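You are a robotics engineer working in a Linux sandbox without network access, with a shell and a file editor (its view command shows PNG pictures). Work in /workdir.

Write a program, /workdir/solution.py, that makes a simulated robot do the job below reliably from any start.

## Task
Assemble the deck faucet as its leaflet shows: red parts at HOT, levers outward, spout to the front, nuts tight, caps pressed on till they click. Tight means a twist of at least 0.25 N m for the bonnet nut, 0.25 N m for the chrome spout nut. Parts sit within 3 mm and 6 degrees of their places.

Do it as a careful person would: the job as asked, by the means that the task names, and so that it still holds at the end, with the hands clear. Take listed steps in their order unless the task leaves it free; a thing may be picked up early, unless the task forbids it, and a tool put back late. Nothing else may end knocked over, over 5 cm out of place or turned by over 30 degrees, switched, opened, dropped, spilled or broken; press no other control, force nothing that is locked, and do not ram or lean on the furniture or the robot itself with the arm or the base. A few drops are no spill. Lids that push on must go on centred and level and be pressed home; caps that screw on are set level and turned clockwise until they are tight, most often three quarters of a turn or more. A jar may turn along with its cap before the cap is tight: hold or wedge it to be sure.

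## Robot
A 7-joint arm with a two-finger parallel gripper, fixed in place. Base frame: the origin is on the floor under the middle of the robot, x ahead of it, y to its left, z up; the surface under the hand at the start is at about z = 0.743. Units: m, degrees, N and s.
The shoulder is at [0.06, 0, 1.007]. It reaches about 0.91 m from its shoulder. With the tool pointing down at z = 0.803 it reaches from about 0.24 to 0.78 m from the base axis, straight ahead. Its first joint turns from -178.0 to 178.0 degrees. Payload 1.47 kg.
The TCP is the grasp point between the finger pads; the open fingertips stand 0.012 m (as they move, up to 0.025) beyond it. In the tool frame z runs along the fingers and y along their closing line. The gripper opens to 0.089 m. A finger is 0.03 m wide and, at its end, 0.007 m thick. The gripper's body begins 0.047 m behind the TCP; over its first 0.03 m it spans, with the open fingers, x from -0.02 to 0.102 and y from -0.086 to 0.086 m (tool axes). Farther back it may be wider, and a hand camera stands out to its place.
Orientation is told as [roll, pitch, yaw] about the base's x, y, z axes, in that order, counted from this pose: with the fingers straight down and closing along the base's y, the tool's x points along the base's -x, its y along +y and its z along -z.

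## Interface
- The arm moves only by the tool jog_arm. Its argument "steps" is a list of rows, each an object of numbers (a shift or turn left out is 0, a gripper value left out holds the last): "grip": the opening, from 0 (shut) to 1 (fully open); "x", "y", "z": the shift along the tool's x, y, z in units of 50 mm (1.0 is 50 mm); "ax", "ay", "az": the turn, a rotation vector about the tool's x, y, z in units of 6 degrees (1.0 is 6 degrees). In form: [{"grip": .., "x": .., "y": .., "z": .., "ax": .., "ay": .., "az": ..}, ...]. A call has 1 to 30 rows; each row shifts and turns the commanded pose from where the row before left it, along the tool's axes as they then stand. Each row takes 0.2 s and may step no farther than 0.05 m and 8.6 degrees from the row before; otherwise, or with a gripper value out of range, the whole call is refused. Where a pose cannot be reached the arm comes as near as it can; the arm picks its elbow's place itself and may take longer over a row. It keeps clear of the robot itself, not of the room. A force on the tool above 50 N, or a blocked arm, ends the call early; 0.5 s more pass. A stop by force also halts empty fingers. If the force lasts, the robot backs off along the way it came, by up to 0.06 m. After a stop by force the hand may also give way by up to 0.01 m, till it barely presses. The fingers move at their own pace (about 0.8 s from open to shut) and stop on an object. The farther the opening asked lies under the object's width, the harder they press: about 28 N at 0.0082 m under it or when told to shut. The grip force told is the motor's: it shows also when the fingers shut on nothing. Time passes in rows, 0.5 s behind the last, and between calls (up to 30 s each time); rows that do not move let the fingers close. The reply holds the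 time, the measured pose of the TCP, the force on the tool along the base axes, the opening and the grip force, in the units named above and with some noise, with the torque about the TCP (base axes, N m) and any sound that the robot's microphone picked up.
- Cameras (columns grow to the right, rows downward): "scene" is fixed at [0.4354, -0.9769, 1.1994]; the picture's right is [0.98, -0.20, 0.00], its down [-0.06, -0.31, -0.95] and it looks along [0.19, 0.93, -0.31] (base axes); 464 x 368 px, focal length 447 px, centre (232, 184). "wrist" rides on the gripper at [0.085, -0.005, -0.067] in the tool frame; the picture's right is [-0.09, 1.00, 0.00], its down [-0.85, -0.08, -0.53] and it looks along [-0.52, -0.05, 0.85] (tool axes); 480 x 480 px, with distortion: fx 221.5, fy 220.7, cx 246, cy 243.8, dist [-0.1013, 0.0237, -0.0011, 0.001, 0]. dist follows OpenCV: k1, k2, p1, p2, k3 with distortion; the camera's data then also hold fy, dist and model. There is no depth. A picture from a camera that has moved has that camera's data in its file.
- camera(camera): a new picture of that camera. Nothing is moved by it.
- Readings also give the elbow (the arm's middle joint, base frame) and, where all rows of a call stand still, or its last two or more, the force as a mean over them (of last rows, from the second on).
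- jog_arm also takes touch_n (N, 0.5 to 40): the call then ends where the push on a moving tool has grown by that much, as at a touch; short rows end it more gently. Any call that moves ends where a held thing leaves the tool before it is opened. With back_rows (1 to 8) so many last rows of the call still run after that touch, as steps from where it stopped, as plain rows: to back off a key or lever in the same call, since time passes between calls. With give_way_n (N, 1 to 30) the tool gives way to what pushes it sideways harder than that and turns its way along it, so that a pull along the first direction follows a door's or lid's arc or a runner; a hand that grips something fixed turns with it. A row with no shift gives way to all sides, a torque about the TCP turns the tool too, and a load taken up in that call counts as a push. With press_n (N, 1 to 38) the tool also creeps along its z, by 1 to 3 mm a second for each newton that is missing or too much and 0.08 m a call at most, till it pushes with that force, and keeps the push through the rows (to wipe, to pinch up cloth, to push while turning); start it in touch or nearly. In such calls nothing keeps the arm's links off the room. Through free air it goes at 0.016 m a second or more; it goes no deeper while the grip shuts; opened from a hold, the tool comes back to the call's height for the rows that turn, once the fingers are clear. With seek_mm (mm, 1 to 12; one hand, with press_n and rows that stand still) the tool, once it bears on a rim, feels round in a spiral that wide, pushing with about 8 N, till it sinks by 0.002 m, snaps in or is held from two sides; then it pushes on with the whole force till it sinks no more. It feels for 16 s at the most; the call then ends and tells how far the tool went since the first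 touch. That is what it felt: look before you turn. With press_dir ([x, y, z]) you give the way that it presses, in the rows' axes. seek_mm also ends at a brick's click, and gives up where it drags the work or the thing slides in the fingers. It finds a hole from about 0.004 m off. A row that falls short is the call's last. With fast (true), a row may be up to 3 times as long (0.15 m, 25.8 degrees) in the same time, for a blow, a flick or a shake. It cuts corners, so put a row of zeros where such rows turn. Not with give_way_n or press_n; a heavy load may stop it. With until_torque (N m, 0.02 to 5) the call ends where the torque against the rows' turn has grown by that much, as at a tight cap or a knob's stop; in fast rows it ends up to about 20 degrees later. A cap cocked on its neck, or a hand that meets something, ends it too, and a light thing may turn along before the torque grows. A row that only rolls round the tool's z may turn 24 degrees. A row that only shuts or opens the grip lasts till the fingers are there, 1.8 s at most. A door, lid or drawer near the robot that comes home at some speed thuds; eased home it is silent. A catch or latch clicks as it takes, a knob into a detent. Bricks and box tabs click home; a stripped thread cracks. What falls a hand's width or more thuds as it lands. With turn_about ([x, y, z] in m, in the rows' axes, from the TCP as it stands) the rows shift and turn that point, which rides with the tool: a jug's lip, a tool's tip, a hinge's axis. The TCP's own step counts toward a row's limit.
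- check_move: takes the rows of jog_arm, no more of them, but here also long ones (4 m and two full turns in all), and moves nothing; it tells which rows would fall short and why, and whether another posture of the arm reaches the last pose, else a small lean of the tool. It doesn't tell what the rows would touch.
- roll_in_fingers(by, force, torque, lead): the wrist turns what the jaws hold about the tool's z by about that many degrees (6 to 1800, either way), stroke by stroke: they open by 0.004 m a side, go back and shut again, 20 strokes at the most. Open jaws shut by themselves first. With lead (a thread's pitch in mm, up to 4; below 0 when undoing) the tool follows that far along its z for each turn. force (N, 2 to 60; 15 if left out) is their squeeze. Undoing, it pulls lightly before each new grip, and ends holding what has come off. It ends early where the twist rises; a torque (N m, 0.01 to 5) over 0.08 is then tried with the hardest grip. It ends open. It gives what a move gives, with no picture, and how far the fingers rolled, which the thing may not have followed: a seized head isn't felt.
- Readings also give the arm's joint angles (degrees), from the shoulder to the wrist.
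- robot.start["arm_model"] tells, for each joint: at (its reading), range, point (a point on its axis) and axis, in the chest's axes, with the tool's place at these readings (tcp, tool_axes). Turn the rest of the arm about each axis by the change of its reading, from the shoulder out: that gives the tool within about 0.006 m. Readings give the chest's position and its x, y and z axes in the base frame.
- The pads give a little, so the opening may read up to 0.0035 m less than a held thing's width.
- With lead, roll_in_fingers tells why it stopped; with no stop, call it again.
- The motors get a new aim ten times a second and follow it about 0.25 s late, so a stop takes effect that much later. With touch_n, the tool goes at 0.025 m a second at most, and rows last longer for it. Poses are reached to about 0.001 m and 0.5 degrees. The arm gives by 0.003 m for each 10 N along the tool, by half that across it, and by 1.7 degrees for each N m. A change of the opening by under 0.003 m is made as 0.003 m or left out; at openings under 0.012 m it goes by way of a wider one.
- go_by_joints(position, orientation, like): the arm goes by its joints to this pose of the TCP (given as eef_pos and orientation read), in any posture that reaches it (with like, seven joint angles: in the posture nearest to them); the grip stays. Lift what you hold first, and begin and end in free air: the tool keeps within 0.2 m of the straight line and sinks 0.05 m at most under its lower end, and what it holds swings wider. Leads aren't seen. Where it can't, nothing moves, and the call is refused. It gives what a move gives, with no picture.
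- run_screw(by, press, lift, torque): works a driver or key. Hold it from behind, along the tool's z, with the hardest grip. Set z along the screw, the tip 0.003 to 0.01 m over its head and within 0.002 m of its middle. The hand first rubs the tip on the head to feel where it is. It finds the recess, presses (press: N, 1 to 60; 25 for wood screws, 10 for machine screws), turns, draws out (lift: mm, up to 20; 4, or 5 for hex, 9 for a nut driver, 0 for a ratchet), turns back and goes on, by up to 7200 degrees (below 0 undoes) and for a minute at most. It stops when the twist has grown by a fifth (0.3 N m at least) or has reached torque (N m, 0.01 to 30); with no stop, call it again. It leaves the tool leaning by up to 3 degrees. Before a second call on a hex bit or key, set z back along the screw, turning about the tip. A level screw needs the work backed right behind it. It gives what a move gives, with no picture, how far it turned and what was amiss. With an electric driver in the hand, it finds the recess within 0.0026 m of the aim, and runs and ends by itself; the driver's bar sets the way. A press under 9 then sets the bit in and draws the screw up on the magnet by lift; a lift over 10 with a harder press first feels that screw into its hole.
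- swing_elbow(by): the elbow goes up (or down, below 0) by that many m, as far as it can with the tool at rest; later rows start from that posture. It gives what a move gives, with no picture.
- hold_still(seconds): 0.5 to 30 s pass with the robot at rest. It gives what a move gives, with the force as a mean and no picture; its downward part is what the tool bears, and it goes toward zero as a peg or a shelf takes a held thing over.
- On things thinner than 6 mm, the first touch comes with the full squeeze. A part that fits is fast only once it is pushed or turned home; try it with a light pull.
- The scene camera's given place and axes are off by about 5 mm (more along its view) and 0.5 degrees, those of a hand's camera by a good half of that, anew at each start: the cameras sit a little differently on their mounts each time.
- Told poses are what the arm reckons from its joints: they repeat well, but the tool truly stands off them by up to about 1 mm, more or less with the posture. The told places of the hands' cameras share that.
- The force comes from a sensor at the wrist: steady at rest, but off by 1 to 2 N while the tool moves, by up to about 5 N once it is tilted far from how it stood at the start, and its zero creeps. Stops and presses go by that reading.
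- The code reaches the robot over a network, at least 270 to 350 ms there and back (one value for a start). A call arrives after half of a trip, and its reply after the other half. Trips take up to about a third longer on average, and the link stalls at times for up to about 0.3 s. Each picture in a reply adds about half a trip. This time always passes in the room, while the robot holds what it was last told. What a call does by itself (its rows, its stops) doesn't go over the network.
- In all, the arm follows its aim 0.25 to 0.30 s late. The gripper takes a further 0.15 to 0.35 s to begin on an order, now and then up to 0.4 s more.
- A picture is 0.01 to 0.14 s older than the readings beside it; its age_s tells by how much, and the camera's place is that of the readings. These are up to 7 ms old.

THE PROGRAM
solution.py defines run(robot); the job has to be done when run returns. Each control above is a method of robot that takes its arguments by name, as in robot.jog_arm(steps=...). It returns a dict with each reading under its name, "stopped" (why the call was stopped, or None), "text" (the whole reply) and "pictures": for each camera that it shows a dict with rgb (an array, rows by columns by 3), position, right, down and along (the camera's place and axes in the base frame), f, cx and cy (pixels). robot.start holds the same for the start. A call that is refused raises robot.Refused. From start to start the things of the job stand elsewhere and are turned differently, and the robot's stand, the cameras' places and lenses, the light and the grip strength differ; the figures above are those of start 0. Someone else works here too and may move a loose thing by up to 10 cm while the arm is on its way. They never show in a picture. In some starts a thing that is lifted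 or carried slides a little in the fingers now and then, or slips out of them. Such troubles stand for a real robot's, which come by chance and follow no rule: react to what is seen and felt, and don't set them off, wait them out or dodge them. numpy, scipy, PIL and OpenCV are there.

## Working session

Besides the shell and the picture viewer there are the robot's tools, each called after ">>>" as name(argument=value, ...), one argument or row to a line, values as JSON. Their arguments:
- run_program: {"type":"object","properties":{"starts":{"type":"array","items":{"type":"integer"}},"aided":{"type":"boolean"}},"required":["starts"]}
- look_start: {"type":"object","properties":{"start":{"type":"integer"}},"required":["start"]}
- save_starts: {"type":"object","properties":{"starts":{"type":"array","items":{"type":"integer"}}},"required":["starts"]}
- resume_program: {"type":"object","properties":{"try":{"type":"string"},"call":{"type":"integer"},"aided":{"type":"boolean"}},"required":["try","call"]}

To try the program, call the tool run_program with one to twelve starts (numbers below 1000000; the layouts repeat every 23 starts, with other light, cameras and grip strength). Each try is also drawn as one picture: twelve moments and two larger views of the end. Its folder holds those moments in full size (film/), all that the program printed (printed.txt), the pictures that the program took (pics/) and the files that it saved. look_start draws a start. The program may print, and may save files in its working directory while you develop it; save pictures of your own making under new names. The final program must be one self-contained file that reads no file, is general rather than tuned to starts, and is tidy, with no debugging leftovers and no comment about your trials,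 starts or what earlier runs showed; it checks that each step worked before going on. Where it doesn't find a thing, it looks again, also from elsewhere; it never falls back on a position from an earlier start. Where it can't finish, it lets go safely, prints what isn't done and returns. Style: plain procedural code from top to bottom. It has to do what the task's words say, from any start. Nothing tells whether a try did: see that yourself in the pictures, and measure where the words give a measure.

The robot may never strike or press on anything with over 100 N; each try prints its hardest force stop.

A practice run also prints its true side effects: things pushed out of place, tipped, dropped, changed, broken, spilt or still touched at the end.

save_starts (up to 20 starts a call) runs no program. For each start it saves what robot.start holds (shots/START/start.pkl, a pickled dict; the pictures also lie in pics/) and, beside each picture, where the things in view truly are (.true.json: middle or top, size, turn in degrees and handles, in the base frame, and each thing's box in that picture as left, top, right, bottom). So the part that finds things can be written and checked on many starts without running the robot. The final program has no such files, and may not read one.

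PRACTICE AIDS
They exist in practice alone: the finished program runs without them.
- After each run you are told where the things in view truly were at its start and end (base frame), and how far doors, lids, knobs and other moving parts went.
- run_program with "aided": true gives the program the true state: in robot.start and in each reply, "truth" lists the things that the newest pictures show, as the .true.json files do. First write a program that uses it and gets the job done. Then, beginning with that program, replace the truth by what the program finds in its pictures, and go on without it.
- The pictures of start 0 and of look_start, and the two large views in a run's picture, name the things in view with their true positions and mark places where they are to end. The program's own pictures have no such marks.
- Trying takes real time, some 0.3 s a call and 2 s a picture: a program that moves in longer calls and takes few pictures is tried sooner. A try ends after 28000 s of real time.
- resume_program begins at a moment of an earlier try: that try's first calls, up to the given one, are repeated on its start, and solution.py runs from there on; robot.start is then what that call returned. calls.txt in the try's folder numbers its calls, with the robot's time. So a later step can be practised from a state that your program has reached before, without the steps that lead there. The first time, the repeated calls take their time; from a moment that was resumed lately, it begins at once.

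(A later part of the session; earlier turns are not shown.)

View /workdir/tmp/s.png

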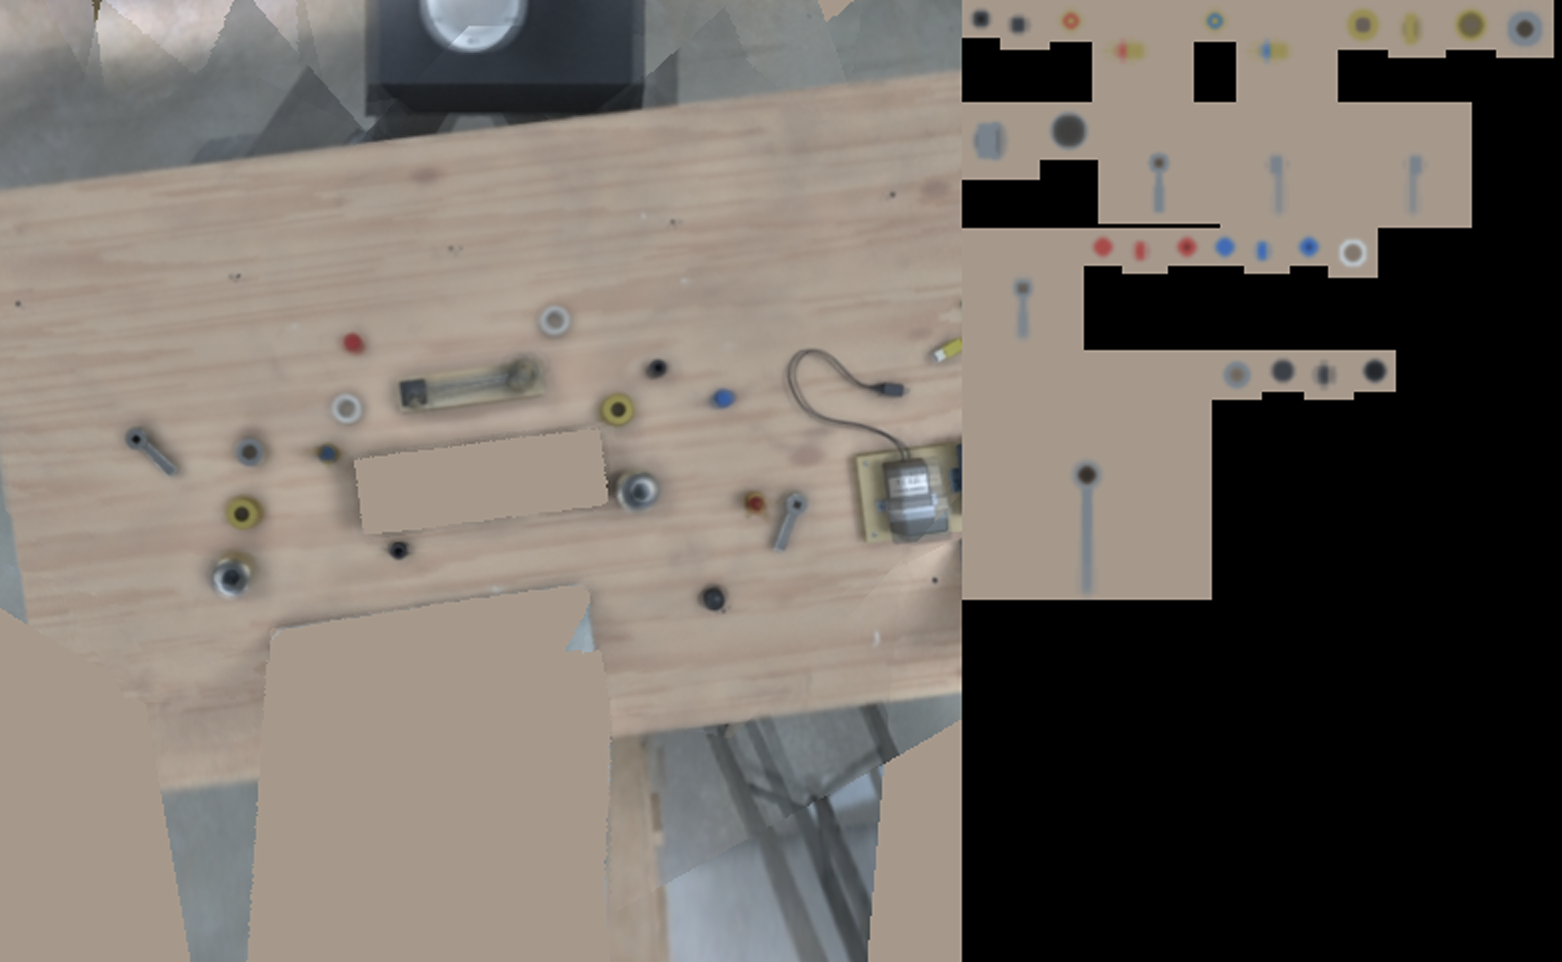

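```bash
cd /workdir && ls -la src dev && wc -l src/* && cat dev/build.sh && cat src/a_head.py
```

```text
dev:
total 84
drwxr-xr-x 2 agent agent 4096 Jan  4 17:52 .
drwxr-xr-x 9 agent agent 4096 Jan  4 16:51 ..
-rwxr-xr-x 1 agent agent  397 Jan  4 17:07 build.sh
-rw-r--r-- 1 agent agent 2610 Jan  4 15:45 cal_test.py
-rw-r--r-- 1 agent agent 1507 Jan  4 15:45 cal_test2.py
-rw-r--r-- 1 agent agent 2019 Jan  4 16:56 data.py
-rw-r--r-- 1 agent agent  471 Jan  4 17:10 ed.py
-rw-r--r-- 1 agent agent 1069 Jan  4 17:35 lg.py
-rw-r--r-- 1 agent agent 2773 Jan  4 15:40 lib0.py
-rw-r--r-- 1 agent agent 6511 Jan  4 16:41 lib1.py
-rw-r--r-- 1 agent agent  975 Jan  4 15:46 m1.py
-rw-r--r-- 1 agent agent  959 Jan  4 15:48 m2.py
-rw-r--r-- 1 agent agent  459 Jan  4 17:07 off.py
-rw-r--r-- 1 agent agent 1411 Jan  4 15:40 plot_layouts.py
-rw-r--r-- 1 agent agent 1123 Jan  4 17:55 sets.py
-rw-r--r-- 1 agent agent 1047 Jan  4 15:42 sheet.py
-rw-r--r-- 1 agent agent 1620 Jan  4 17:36 trouble.py
-rw-r--r-- 1 agent agent  234 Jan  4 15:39 truth.py
-rw-r--r-- 1 agent agent 4540 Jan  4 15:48 vis0.py

src:
total 80
drwxr-xr-x 2 agent agent  4096 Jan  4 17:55 .
drwxr-xr-x 9 agent agent  4096 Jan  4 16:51 ..
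-rw-r--r-- 1 agent agent  6409 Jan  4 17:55 a_head.py
-rw-r--r-- 1 agent agent  8977 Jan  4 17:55 b_move.py
-rw-r--r-- 1 agent agent  4911 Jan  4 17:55 c_cam.py
-rw-r--r-- 1 agent agent  3205 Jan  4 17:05 d_edge.py
-rw-r--r-- 1 agent agent  6396 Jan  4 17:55 e_scene.py
-rw-r--r-- 1 agent agent  1923 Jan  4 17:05 f_aided.py
-rw-r--r-- 1 agent agent  6848 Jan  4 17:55 f_parts.py
-rw-r--r-- 1 agent agent 14030 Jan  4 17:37 g_work.py
-rw-r--r-- 1 agent agent  3150 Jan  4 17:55 z_dev.py
  150 src/a_head.py
  203 src/b_move.py
  106 src/c_cam.py
   64 src/d_edge.py
  114 src/e_scene.py
   34 src/f_aided.py
  118 src/f_parts.py
  323 src/g_work.py
   39 src/z_dev.py
 1151 total
#!/bin/bash
# usage: build.sh aided|dev|final
cd /workdir/src
case $1 in
aided) cat a_head.py b_move.py c_cam.py d_edge.py e_scene.py f_aided.py g_work.py z_dev.py > ../solution.py;;
dev) cat a_head.py b_move.py c_cam.py d_edge.py e_scene.py f_parts.py g_work.py z_dev.py > ../solution.py;;
final) cat a_head.py b_move.py c_cam.py d_edge.py e_scene.py f_parts.py g_work.py > ../solution.py;;
esac
"""Assemble the deck faucet with the hand camera and the sense of touch.

Places are in m and angles in degrees. The shapes of things are in mm at size 1;
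the size of the set is measured on the faucet.
"""
from types import SimpleNamespace

import cv2
import numpy as np
from scipy.spatial.transform import Rotation

MM = 0.001
UP = np.array([0.0, 0.0, 1.0])
FULL_OPENING = 0.0887
STILL = {"x": 0.0}
READING_ZERO = np.diag([-1.0, 1.0, -1.0])

# The faucet's frame: x to its back, y to HOT, z up from the deck that it is mounted on.
DECK_HEIGHT = 0.06
STAND = (-45, 45, -150, 150, 0, -60, 0)
SITES = {"HOT": 101.0, "COLD": -101.0, "the post": 0.0}
LABEL_TOP, SOCKET_TOP, POST_TOP = 14.3, 32.4, 96.0

# Each kind of part: material, the width that is gripped, the fingertips' height over its foot,
# and the corners of its section as radius and height.
SHAPES = {
    "seat": ("black", 20.0, 8.5, [(4.7, 0), (10, 0), (10, 16), (4.7, 16)]),
    "cartridge": ("brass", 9.0, 33.0, [(0, 0), (10, 0), (10, 15.5), (13, 15.5), (13, 20), (8.7, 20), (8.7, 31),
                                       (3, 31), (3, 53.4), (0, 53.4)]),
    "bonnet nut": ("brass", 39.7, 3.0, [(15.3, 0), (19.6, 0), (19.6, 14.9), (9.7, 14.9), (9.7, 11.5), (15.3, 11.5)]),
    "cover": ("chrome", 48.6, 10.0, [(20.8, 0), (24.3, 0), (22.7, 29), (10, 31.9), (10, 28.5), (20, 27)]),
    "lever": ("chrome", 26.6, 3.0, [(0, 0), (13.3, 0), (13.3, 16), (0, 16)]),
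    "button": ("colour", 21.9, 2.5, [(3.6, 0), (11, 0), (11, 11), (0, 12.6), (0, 8), (3.6, 8)]),
    "ring": ("white", 35.8, 1.8, [(11, 0), (17.9, 0), (17.9, 7.9), (11, 7.9)]),
    "spout": ("chrome", 16.0, 10.0, [(11.2, 0), (17.9, 0), (17.9, 33), (11.2, 33)]),
    "spout nut": ("chrome", 35.8, 2.5, [(8.7, 0), (17.6, 0), (17.6, 12), (8.7, 12)]),
    "cap": ("black", 26.7, 2.0, [(10, 0), (13.4, 0), (13.2, 11.5), (0, 15.9), (0, 11), (10, 10)]),
}
# What is not round: x from and to, half width at these, z from and to, rise along x, and whether it is solid.
BARS = {
    "cartridge": [(-4.5, 4.5, 4.5, 4.5, 31, 46.8, 0, True)],
    "lever": [(12, 65, 5, 7, 0, 10, 0, True), (-4.8, 4.8, 4.8, 4.8, 0, 16, 0, False)],
    "spout": [(16, 145, 7.5, 7.5, 15, 23, 19, True)],
}
COLLAR = (20, 31)   # the coloured stretch of a cartridge
# How a part can lie when it has toppled: tilt and roll.
TOPPLED = {"seat": [(0, 90)], "cartridge": [(0, 106)], "lever": [(-6, 90), (-6, -90), (-5, 180)]}
TOPPLED.update({kind: [(0, 90), (0, 180)] for kind in ("bonnet nut", "cover", "button", "cap")})
# Logarithms of brightness (against the table's), redness and yellowness (against the leaflet's paper).
TONES = {"black": (-0.75, 0, -0.04), "brass": (-0.2, 0.12, 0.53), "chrome": (-0.15, -0.01, -0.03),
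         "white": (0.25, 0, 0), "red": (-0.4, 0.75, 0.43), "blue": (-0.3, -0.35, -0.62)}
TONE_WEIGHTS = (0.35, 1.2, 1.0)
SPOUT_GRIP = 40.0   # from the hub along the tube, near the centre of mass
# How far the hand leans and stands aside. A part that needs an odd grasp is first moved to a better place.
PLAIN_GRASP = [(0, 0)]
ODD_GRASPS = [(lean, aside * MM) for lean in (0, 5) for aside in (-4, 4, -8, 8)]
ODD_GRASPS += [(lean, 0) for lean in (*range(10, 66, 5), -10, -20)]

# The leaflet's steps: part, site, and the height of the part's foot when it has been set on.
STEPS = [
    ("seat", "HOT", 4.0), ("seat", "COLD", 4.0),
    ("red cartridge", "HOT", 20.0), ("blue cartridge", "COLD", 20.0),
    ("bonnet nut", "HOT", 32.7), ("bonnet nut", "COLD", 32.7),
    ("cover", "HOT", 16.0), ("cover", "COLD", 16.0),
    ("lever", "HOT", 49.3), ("lever", "COLD", 49.3),
    ("red button", "HOT", 66.8), ("blue button", "COLD", 66.8),
    ("ring", "the post", 24.0), ("spout", "the post", 32.0), ("ring", "the post", 65.3),
    ("spout nut", "the post", 84.0), ("cap", "the post", 87.0),
]
THREADS = {"bonnet nut": (1.4, 5.0), "spout nut": (1.55, 11.0)}   # pitch and travel
TIGHT = 0.38   # N m

arm = SimpleNamespace()     # the robot, its last reply, its poses and what it holds
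world = SimpleNamespace()   # what has been found out about the camera, the table and the things


class Failed(Exception):
    """A step did not work."""


# ---------------------------------------------------------------- geometry
# A pose of the tool is x, y, z, yaw and lean. A placing of a thing is x, y, z, yaw, tilt, roll and size.

def heading(angle):
    angle = np.radians(angle)
    return np.stack([np.cos(angle), np.sin(angle), 0 * angle], -1)


def bearing(vector):
    return np.degrees(np.arctan2(vector[1], vector[0]))


def wrap(angle, period=360):
    return (angle + period / 2) % period - period / 2


def apart(one, other):
    return np.linalg.norm(one[..., :2] - other[..., :2], axis=-1)


def azimuth(point):
    return bearing(point[:2] - arm.shoulder[:2])


def polar(angle, distance, z):
    return np.r_[(arm.shoulder + distance * heading(angle))[:2], z]


def frame(yaw, tilt=0.0, roll=0.0):
    """Rows: the axes of a thing whose x points to yaw and rises by tilt, and that is rolled about it."""
    (c, s, _), (cr, sr, _) = heading(tilt), heading(roll)
    side, top = heading(yaw + 90), c * UP - s * heading(yaw)
    return np.array([c * heading(yaw) + s * UP, cr * side + sr * top, cr * top - sr * side])


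def tool_axes(pose):
    """Columns: the tool's axes. The camera is on the side of yaw, and the fingers lean out to that side."""
    return frame(pose[3], pose[4]).T * [1, -1, -1]


def make_pose(place, yaw, lean=0.0):
    """Yaw is counted from straight outward, the middle of the last joint's range."""
    return np.r_[place[:3], azimuth(place) + wrap(yaw - azimuth(place)), lean]


def raised(pose, height):
    return np.r_[pose[:2], pose[2] + height, pose[3:]]


def placed(points, placing):
    return placing[:3] + np.asarray(points) @ frame(*placing[3:6]) * placing[6] * MM


def unplaced(points, placing):
    return (points - placing[:3]) @ frame(*placing[3:6]).T / (placing[6] * MM)


def sized(millimetres):
    return millimetres * MM * world.faucet[6]


def fingertip(opening):
    """How far the fingertips stand beyond the TCP."""
    return np.sqrt(0.055 ** 2 - (opening / 2 - 0.009) ** 2) - 0.0299


def grid(centre, half, step):
    """A level square of points; its rows run along x."""
    ticks = np.arange(-round(half / step), round(half / step) + 1) * step
    return centre[:3] + np.stack(np.meshgrid(ticks, ticks, [0.0], indexing="ij"), -1)[:, :, 0]
```

```bash
cd /workdir && cat src/b_move.py
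```

```text
# ---------------------------------------------------------------- reach and clearance
# A solid is a placing and a block: x from, x to, y from, y to, rounding around that, z from, z to.

def new_part(name, placing=None):
    kind = name.removeprefix("red ").removeprefix("blue ")
    material, width, grip_height, section = SHAPES[kind]
    radius, height = np.max(section, axis=0)
    return SimpleNamespace(name=name, kind=kind, material=material, section=section, bars=BARS.get(kind, []),
                           radius=radius, height=height, width=width, grip_height=grip_height,
                           placing=placing, fitted=False)


def blocks_of(part):
    discs = [(0, 0, 0, 0, radius, 0, z) for radius, z in part.section
             if sum(other[0] >= radius and other[1] >= z for other in part.section) == 1]
    more = {"cartridge": [(0, 0, 0, 0, 6, 0, 47)], "lever": [(0, 59, 0, 0, 7, 0, 10)],
            "spout": [(0, 45, 0, 0, 8, 12, 34), (60, 140, 0, 0, 8, 4, 47)]}
    return discs + more.get(part.kind, [])


def solids_but(part=None):
    return world.fixed + [(other.placing, block) for other in world.parts if other is not part
                          for block in blocks_of(other)]


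def distances(points, solids):
    """From each point to the nearest of the solids."""
    least = np.full(points.shape[:-1], np.inf)
    for placing, (x0, x1, y0, y1, rounding, z0, z1) in solids:
        x, y, z = np.moveaxis(unplaced(points, placing), -1, 0)
        beside = np.hypot(x - x.clip(x0, x1), y - y.clip(y0, y1)) - rounding
        least = np.minimum(least, np.hypot(beside.clip(0), z - z.clip(z0, z1)) * placing[6] * MM)
    return least


def wrist_of(pose):
    along = tool_axes(pose)[:, 2]
    behind = pose[:3] - 0.247 * along
    across = behind - arm.shoulder - (behind - arm.shoulder) @ along * along
    return behind - 0.076 * across / np.linalg.norm(across)


def spare_reach(pose):
    return 0.6488 - np.linalg.norm(wrist_of(pose) - arm.shoulder)


def hand_balls(opening):
    """Balls that fill the hand: x, y, z in the tool's axes, and radius."""
    finger = [(x, 3.5, z, 4) for x in (-11.5, -4, 4, 11.5) for z in (-3.5, -14, -26)]
    finger += [(0, 7, -16, 8), (0, 7, -27, 8), (-7, 10, -40, 8), (7, 10, -40, 8)]
    finger += [(0, 7, -52, 15), (0, 21, -52, 10), (0, 31, -61, 10), (0, 40, -70, 10)]
    body = [(0, y, -66, 23) for y in (-31, -10, 10, 31)] + [(0, y, -95, 30) for y in (-24, 0, 24)]
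    body += [(0, y, z, 38) for y in (-16, 16) for z in (-128, -160)] + [(0, 0, z, 46) for z in (-200, -235, -270)]
    body += [(-44, -7, -95, 18), (-44, 7, -95, 18), (92, -5, -78, 21), (70, -5, -95, 9), (52, -5, -108, 9)]
    finger = np.array(finger) * MM + [0, opening / 2, fingertip(opening), 0]
    return np.concatenate([finger, finger * [1, -1, 1, 1], np.array(body) * MM])


def link_balls(pose):
    """Balls that fill the cranked forearm, with the elbow up."""
    wrist = wrist_of(pose)
    length = np.linalg.norm(wrist - arm.shoulder)
    ahead = (wrist - arm.shoulder) / length
    side = heading(azimuth(wrist) + 90)
    along = min((length ** 2 + 0.2977 ** 2 - 0.3512 ** 2) / (2 * length), 0.2977)
    elbow = arm.shoulder + along * ahead + np.sqrt(0.2977 ** 2 - along ** 2) * np.cross(ahead, side)
    crank = (elbow + wrist) / 2 + 0.1 * np.cross(wrist - elbow, side)
    centres = np.vstack([np.linspace(elbow, crank, 5), np.linspace(crank, wrist, 5),
                         wrist + 0.045 * side, wrist - 0.045 * side])
    return np.c_[centres, np.full(len(centres), 0.049)]


def load_balls(pose):
    points = [(x, 0, z0 + rounding / 2, sized(rounding)) for x0, x1, _, _, rounding, z0, _ in blocks_of(arm.held)
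              for x in range(x0, x1 + 1, 20)]
    return np.c_[placed(np.array(points)[:, :3], held_placing(pose)), np.array(points)[:, 3]]


def clearances(poses, opening, solids, loaded=False):
    hand, balls = hand_balls(opening), []
    for pose in poses:
        groups = [np.c_[pose[:3] + hand[:, :3] @ tool_axes(pose).T, hand[:, 3]], link_balls(pose)]
        balls.append(np.vstack(groups + ([load_balls(pose)] if loaded else [])))
    balls = np.array(balls)
    return (distances(balls[..., :3], solids) - balls[..., 3]).min(1)


def held_placing(pose):
    return np.r_[pose[:3] + arm.hold[:3] @ frame(pose[3]), pose[3] + arm.hold[3], arm.hold[4:]]


def holding_pose(foot, yaw, lean=0.0):
    """The pose with this yaw that brings the held part's foot to a place."""
    return make_pose(foot[:3] - arm.hold[:3] @ frame(yaw), yaw, lean)


def within_reach(pose, spare=0.012):
    while spare_reach(pose) < spare and apart(pose, arm.shoulder) > 0.3:
        pose = np.r_[pose[:3] - 0.003 * heading(azimuth(pose)), pose[3:]]
    return pose


def leg(start, end):
    """Poses one row apart on a way that swings round the robot."""
    first, last = (np.r_[azimuth(pose), apart(pose, arm.shoulder), pose[2:]] for pose in (start, end))
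    count = int(max(np.linalg.norm(end[:3] - start[:3]) / 0.042, np.linalg.norm(end[3:] - start[3:]) / 8)) + 1
    return [within_reach(np.r_[polar(*row[:3]), row[3:]], 0.004) for row in np.linspace(first, last, count + 1)[1:]]


# ---------------------------------------------------------------- moving

def note(reply):
    arm.reply = reply
    arm.at = np.array(reply["eef_pos"])
    arm.axes = Rotation.from_euler("xyz", reply["orientation"], degrees=True).as_matrix() @ READING_ZERO
    arm.opening = reply["opening"]
    return reply


def trust_reading(share=1.0):
    """Rows count from the commanded pose, which is not told: draw its estimate to the measured one."""
    arm.aim = arm.aim + share * (arm.at - arm.aim)
    turn = Rotation.from_matrix(arm.aim_axes.T @ arm.axes).as_rotvec()
    arm.aim_axes = arm.aim_axes @ Rotation.from_rotvec(share * turn).as_matrix()


def rows_to(pose, step=0.048, turn_step=8.4):
    shift = pose[:3] - arm.aim
    turn = Rotation.from_matrix(arm.aim_axes.T @ tool_axes(pose)).as_rotvec()
    count = int(max(np.linalg.norm(shift) / step, np.degrees(np.linalg.norm(turn)) / turn_step)) + 1
    rows = []
    for _ in range(count):
        values = np.r_[shift @ arm.aim_axes / 0.05, np.degrees(turn) / 6] / count
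        rows.append(dict(zip(("x", "y", "z", "ax", "ay", "az"), values.tolist())))
        arm.aim_axes = arm.aim_axes @ Rotation.from_rotvec(turn / count).as_matrix()
    arm.aim, arm.pose = pose[:3].copy(), pose.copy()
    return rows


def grip_row(opening):
    return {"grip": float(np.clip(opening / FULL_OPENING, 0, 1))}


def jog(rows, **options):
    """Run the rows and tell why they were stopped, if they were."""
    for first in range(0, len(rows), 30):
        stopped = note(arm.robot.jog_arm(steps=rows[first:first + 30], **options))["stopped"]
        if stopped:
            break
    if stopped or np.linalg.norm(arm.at - arm.aim) > 1.5 * MM:
        trust_reading()
        yaw = bearing(arm.axes[:, 1]) + 90
        arm.pose = make_pose(arm.at, yaw, np.degrees(np.arctan2(arm.axes[2, 0], -arm.axes[2, 2])))
    else:
        trust_reading(0.25)
    return stopped


def move(pose):
    """A short straight move through free air."""
    if jog(rows_to(pose) + [STILL]):
        raise Failed(f"a move was stopped: {arm.reply['stopped']}")


def feel_towards(pose, step=2 * MM):
    return jog(rows_to(pose, step) + [STILL], touch_n=3.5)


def set_grip(opening):
    jog([grip_row(opening), STILL])


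def travel(goal, opening=None):
    """Up, across at the lowest height that is clear, and down."""
    solids, ways = solids_but(arm.held), []
    widest = max(arm.opening, opening or 0)
    lowest = max(arm.pose[2], goal[2], world.table + 0.07)
    for z in np.arange(lowest, max(lowest, world.table + 0.4) + 0.01, 0.02):
        over_start, over_goal = (within_reach(raised(pose, z - pose[2]), 0.004) for pose in (arm.pose, goal))
        across = leg(over_start, over_goal)
        room = clearances([over_start] + across, widest, solids, arm.held is not None).min()
        ways.append((room, [leg(arm.pose, over_start), across, leg(over_goal, goal)]))
        if room > 0.02:
            break
    up, across, down = ([row for pose in poses for row in rows_to(pose)]
                        for poses in max(ways, key=lambda way: way[0])[1])
    if opening is not None:
        across[0].update(grip_row(opening))
    if jog(up + [STILL] + across + [STILL] + down + [STILL]):
        raise Failed(f"a move was stopped: {arm.reply['stopped']}")
    if np.linalg.norm(arm.at - goal[:3]) > 0.02:
        raise Failed("the arm did not get where it was sent")


def straighten(pose):
    """Go to a pose by the joints, ending with the elbow up and the wrist untwisted."""
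    angles = Rotation.from_matrix(tool_axes(pose) @ READING_ZERO).as_euler("xyz", degrees=True)
    posture = [float(azimuth(pose)), -10, 0, 90, 0, 80, 0]
    note(arm.robot.go_by_joints(position=pose[:3].tolist(), orientation=angles.tolist(), like=posture))
    trust_reading()
    move(pose)
```

```bash
cd /workdir && cat src/c_cam.py src/d_edge.py
```

```text
# ---------------------------------------------------------------- the hand camera

def blur(image, sigma):
    return cv2.GaussianBlur(np.float32(image), (0, 0), sigma)


def sample(image, pixels):
    flat = pixels.reshape(-1, pixels.shape[-2], 2).astype(np.float32)
    return cv2.remap(image, flat, None, cv2.INTER_LINEAR).reshape(pixels.shape[:-1] + image.shape[2:])


def peaks(score, least, gap):
    found = np.argwhere((score > least) & (score >= cv2.dilate(score, np.ones((gap, gap)))))
    return sorted(map(tuple, found), key=lambda cell: -score[cell])


def eye(view):
    return view.place + view.axes @ world.mount[:3]


def project(view, points):
    axes = view.axes @ cv2.Rodrigues(world.mount[3:])[0]
    x, y, z = np.moveaxis((points - eye(view)) @ axes, -1, 0)
    z = np.maximum(z, 0.3 * np.hypot(x, y) + 1e-6)
    x, y = x / z, y / z
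    k1, k2, p1, p2, k3 = view.lens
    r2 = x * x + y * y
    gain = 1 + r2 * (k1 + r2 * (k2 + r2 * k3)) + 2 * p1 * y + 2 * p2 * x
    return np.stack([x * gain + p2 * r2, y * gain + p1 * r2], -1) * view.focal + view.centre


def mask_out(view, mask, corners):
    cv2.fillConvexPoly(mask, cv2.convexHull(project(view, corners).astype(np.int32)), 0)


def look():
    """A view: brightness, redness and yellowness, plain (colours) and as logarithms (tones)."""
    picture = arm.robot.camera(camera="wrist")["pictures"]["wrist"]
    rgb = blur(picture["rgb"], 0.7)
    mix = np.float32([[1 / 3, 1 / 3, 1 / 3], [1, -1, 0], [0.5, 0.5, -1]]).T
    view = SimpleNamespace(
        tones=np.log(rgb + 12) @ mix, colours=rgb @ mix / np.median(rgb[:len(rgb) // 2]),
        place=np.array(picture["position"]),
        axes=Rotation.from_matrix(np.c_[picture["right"], picture["down"], picture["along"]]).as_matrix(),
        focal=np.array([picture["f"], picture.get("fy", picture["f"])]),
        centre=np.array([picture["cx"], picture["cy"]]), lens=picture.get("dist", np.zeros(5)),
        free=np.zeros(rgb.shape[:2], np.float32))
    view.free[5:int(project(view, arm.at - 0.015 * arm.axes[:, 2])[1]), 5:-5] = 1
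    finger = np.array([(x, y, z) for x in (-16, 16) for y, z in ((-1, 1), (9, 1), (-1, -60), (35, -60))]) * MM
    finger += [0, arm.opening / 2, fingertip(arm.opening)]
    for side in (-1, 1):
        mask_out(view, view.free, arm.at + finger * [1, side, 1] @ arm.axes.T)
    return view


def look_from(pose, opening=None):
    travel(within_reach(pose, 0.008), opening)
    return look()


def median_tones(views, points):
    return np.median(np.concatenate([
        sample(view.tones, project(view, points))[sample(view.free, project(view, points)) > 0.9]
        for view in views]), axis=0)


def wood_mask(view):
    tones = blur(view.tones, 1.5)
    level = cv2.medianBlur(np.uint8(tones[..., 0] * 40), 41) / 40
    wood = (np.linalg.norm(tones[..., 1:] - world.wood[1:], axis=-1) < 0.14) & (np.abs(tones[..., 0] - level) < 0.2)
    return np.float32(cv2.erode(np.uint8(wood * view.free), np.ones((9, 9))))


def grain_mismatch(numbers, views, grains, points, seen):
    world.mount, world.table = numbers[:6], numbers[6]
    values = np.array([sample(grain, project(view, points + world.table * UP)) for view, grain in zip(views, grains)])
    return (values - (values * seen).sum(0) / seen.sum(0))[seen]


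def calibrate(views, centre):
    """Find how the camera sits and how high the table is: then its grain is the same in all views."""
    world.wood = median_tones(views, grid(np.r_[centre[:2], world.table], 0.3, 0.01))
    masks = [wood_mask(view) for view in views]
    numbers = np.r_[world.mount, world.table]
    for sigma, step in ((4, 0.012), (2, 0.008), (1, 0.0056)):
        grains, seen = [], []
        points = grid(np.r_[centre[:2], world.table], 0.5, step)
        for view, mask in zip(views, masks):
            shade = (view.tones[..., 0] - 0.7 * view.tones[..., 2]) * mask
            fine, coarse = (blur(shade, width) / (blur(mask, width) + 1e-6) for width in (sigma, 3 * sigma))
            grains.append(fine - coarse)
            near = np.linalg.norm(points - view.place, axis=-1) < 0.65
            seen.append(near & (sample(blur(mask, sigma), project(view, points)) > 0.9))
        shared = np.sum(seen, axis=0) > 2
        if shared.sum() < 300:
            raise Failed("too little of the table is in view")
        data = views, grains, points[shared] * [1, 1, 0], np.array(seen)[:, shared]
        nudges = 0.7 * MM * sigma * np.array([1, 1, 1, 2, 2, 2, 1])
        for _ in range(7):
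            slopes = np.array([grain_mismatch(numbers + nudge, *data) - grain_mismatch(numbers - nudge, *data)
                               for nudge in np.diag(nudges)]) / 2
            misses = grain_mismatch(numbers, *data)
            heft = slopes / (1 + (misses / (3 * np.median(np.abs(misses)))) ** 2)
            numbers = numbers - 1.5 * nudges * np.linalg.solve(heft @ slopes.T, heft @ misses)


# ---------------------------------------------------------------- fitting outlines to pictures
# An outline is an array of edge points, each with its place and its direction.

def circle(radius, z, y=0.0):
    angles = np.arange(0, 360, 5.0 if radius > 9 else 10.0)
    return np.stack([radius * heading(angles) + [0, y, z], heading(angles + 90)], 1)


def line(start, end):
    span = np.subtract(end, start)
    length = np.linalg.norm(span)
    return np.array([[start + span * t, span / length] for t in np.linspace(0.15, 0.85, 6 + int(length / 4))])


def polygon(corners):
    return np.concatenate([line(corners[k - 1], corners[k]) for k in range(len(corners))])


def rectangle(half_x, half_y, z, y=0.0):
    return polygon([(half_x * i, y + half_y * j, z) for i, j in ((1, 1), (-1, 1), (-1, -1), (1, -1))])


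def nearest_edges(view, outline, placing, window):
    """For each point: its pixel, its normal, the way to the best edge near by and that edge's weight."""
    pixels = project(view, placed(outline[:, 0], placing))
    along = project(view, placed(outline[:, 0] + 0.1 * outline[:, 1], placing)) - pixels
    normals = along[:, ::-1] * [1, -1] / (np.linalg.norm(along, axis=1, keepdims=True) + 1e-12)
    ways = np.arange(-12, 12.1, 0.5)
    profile = sample(view.colours, pixels[:, None] + ways[:, None] * normals[:, None])
    slope = np.linalg.norm(profile[:, 4:] - profile[:, :-4], axis=-1)
    left, mid, right, ways = slope[:, :-2], slope[:, 1:-1], slope[:, 2:], ways[3:-3]
    merit = np.sqrt(mid) * (mid >= left) * (mid > right) * np.exp(-0.5 * (ways / window) ** 2)
    best = np.arange(len(pixels)), merit.argmax(1)
    bend = np.maximum(2 * mid - left - right, 1e-6)
    way = ways[best[1]] + np.clip(0.25 * (right - left) / bend, -0.25, 0.25)[best]
    return pixels, normals, way, np.tanh(mid[best] / 0.1) ** 2


def fit_outline(views, outlines, placing, freedoms, windows=(3, 2, 1.5, 1, 1)):
    """Move the placing along its freedoms till the outlines, one for each view, lie on edges.

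    Gives the placing and the share of the points that then lie on an edge.
    """
    change = np.zeros(len(freedoms))
    for window in windows:
        now = placing + change @ freedoms
        slopes, ways, weights = [], [], []
        for view, outline in zip(views, outlines):
            pixels, normals, way, weight = nearest_edges(view, outline, now, window)
            free = sample(view.free, pixels) > 0.99
            moved = [project(view, placed(outline[:, 0], now + 0.01 * freedom)) for freedom in freedoms]
            slopes.append(100 * ((moved - pixels) * normals).sum(-1).T[free])
            ways.append(way[free])
            weights.append(weight[free])
        slopes, ways, weights = map(np.concatenate, (slopes, ways, weights))
        step = np.zeros(len(freedoms))
        for _ in range(6):
            heft = slopes.T * weights / (1 + ((ways - slopes @ step) / (0.6 * window)) ** 2)
            step = np.linalg.solve(heft @ slopes + np.eye(len(step)), heft @ ways - change)
        change += step
    on_edge = weights * np.exp(-0.5 * ((ways - slopes @ step) / 0.8) ** 2)
    return placing + change @ freedoms, on_edge.sum() / (len(on_edge) + 10)
```

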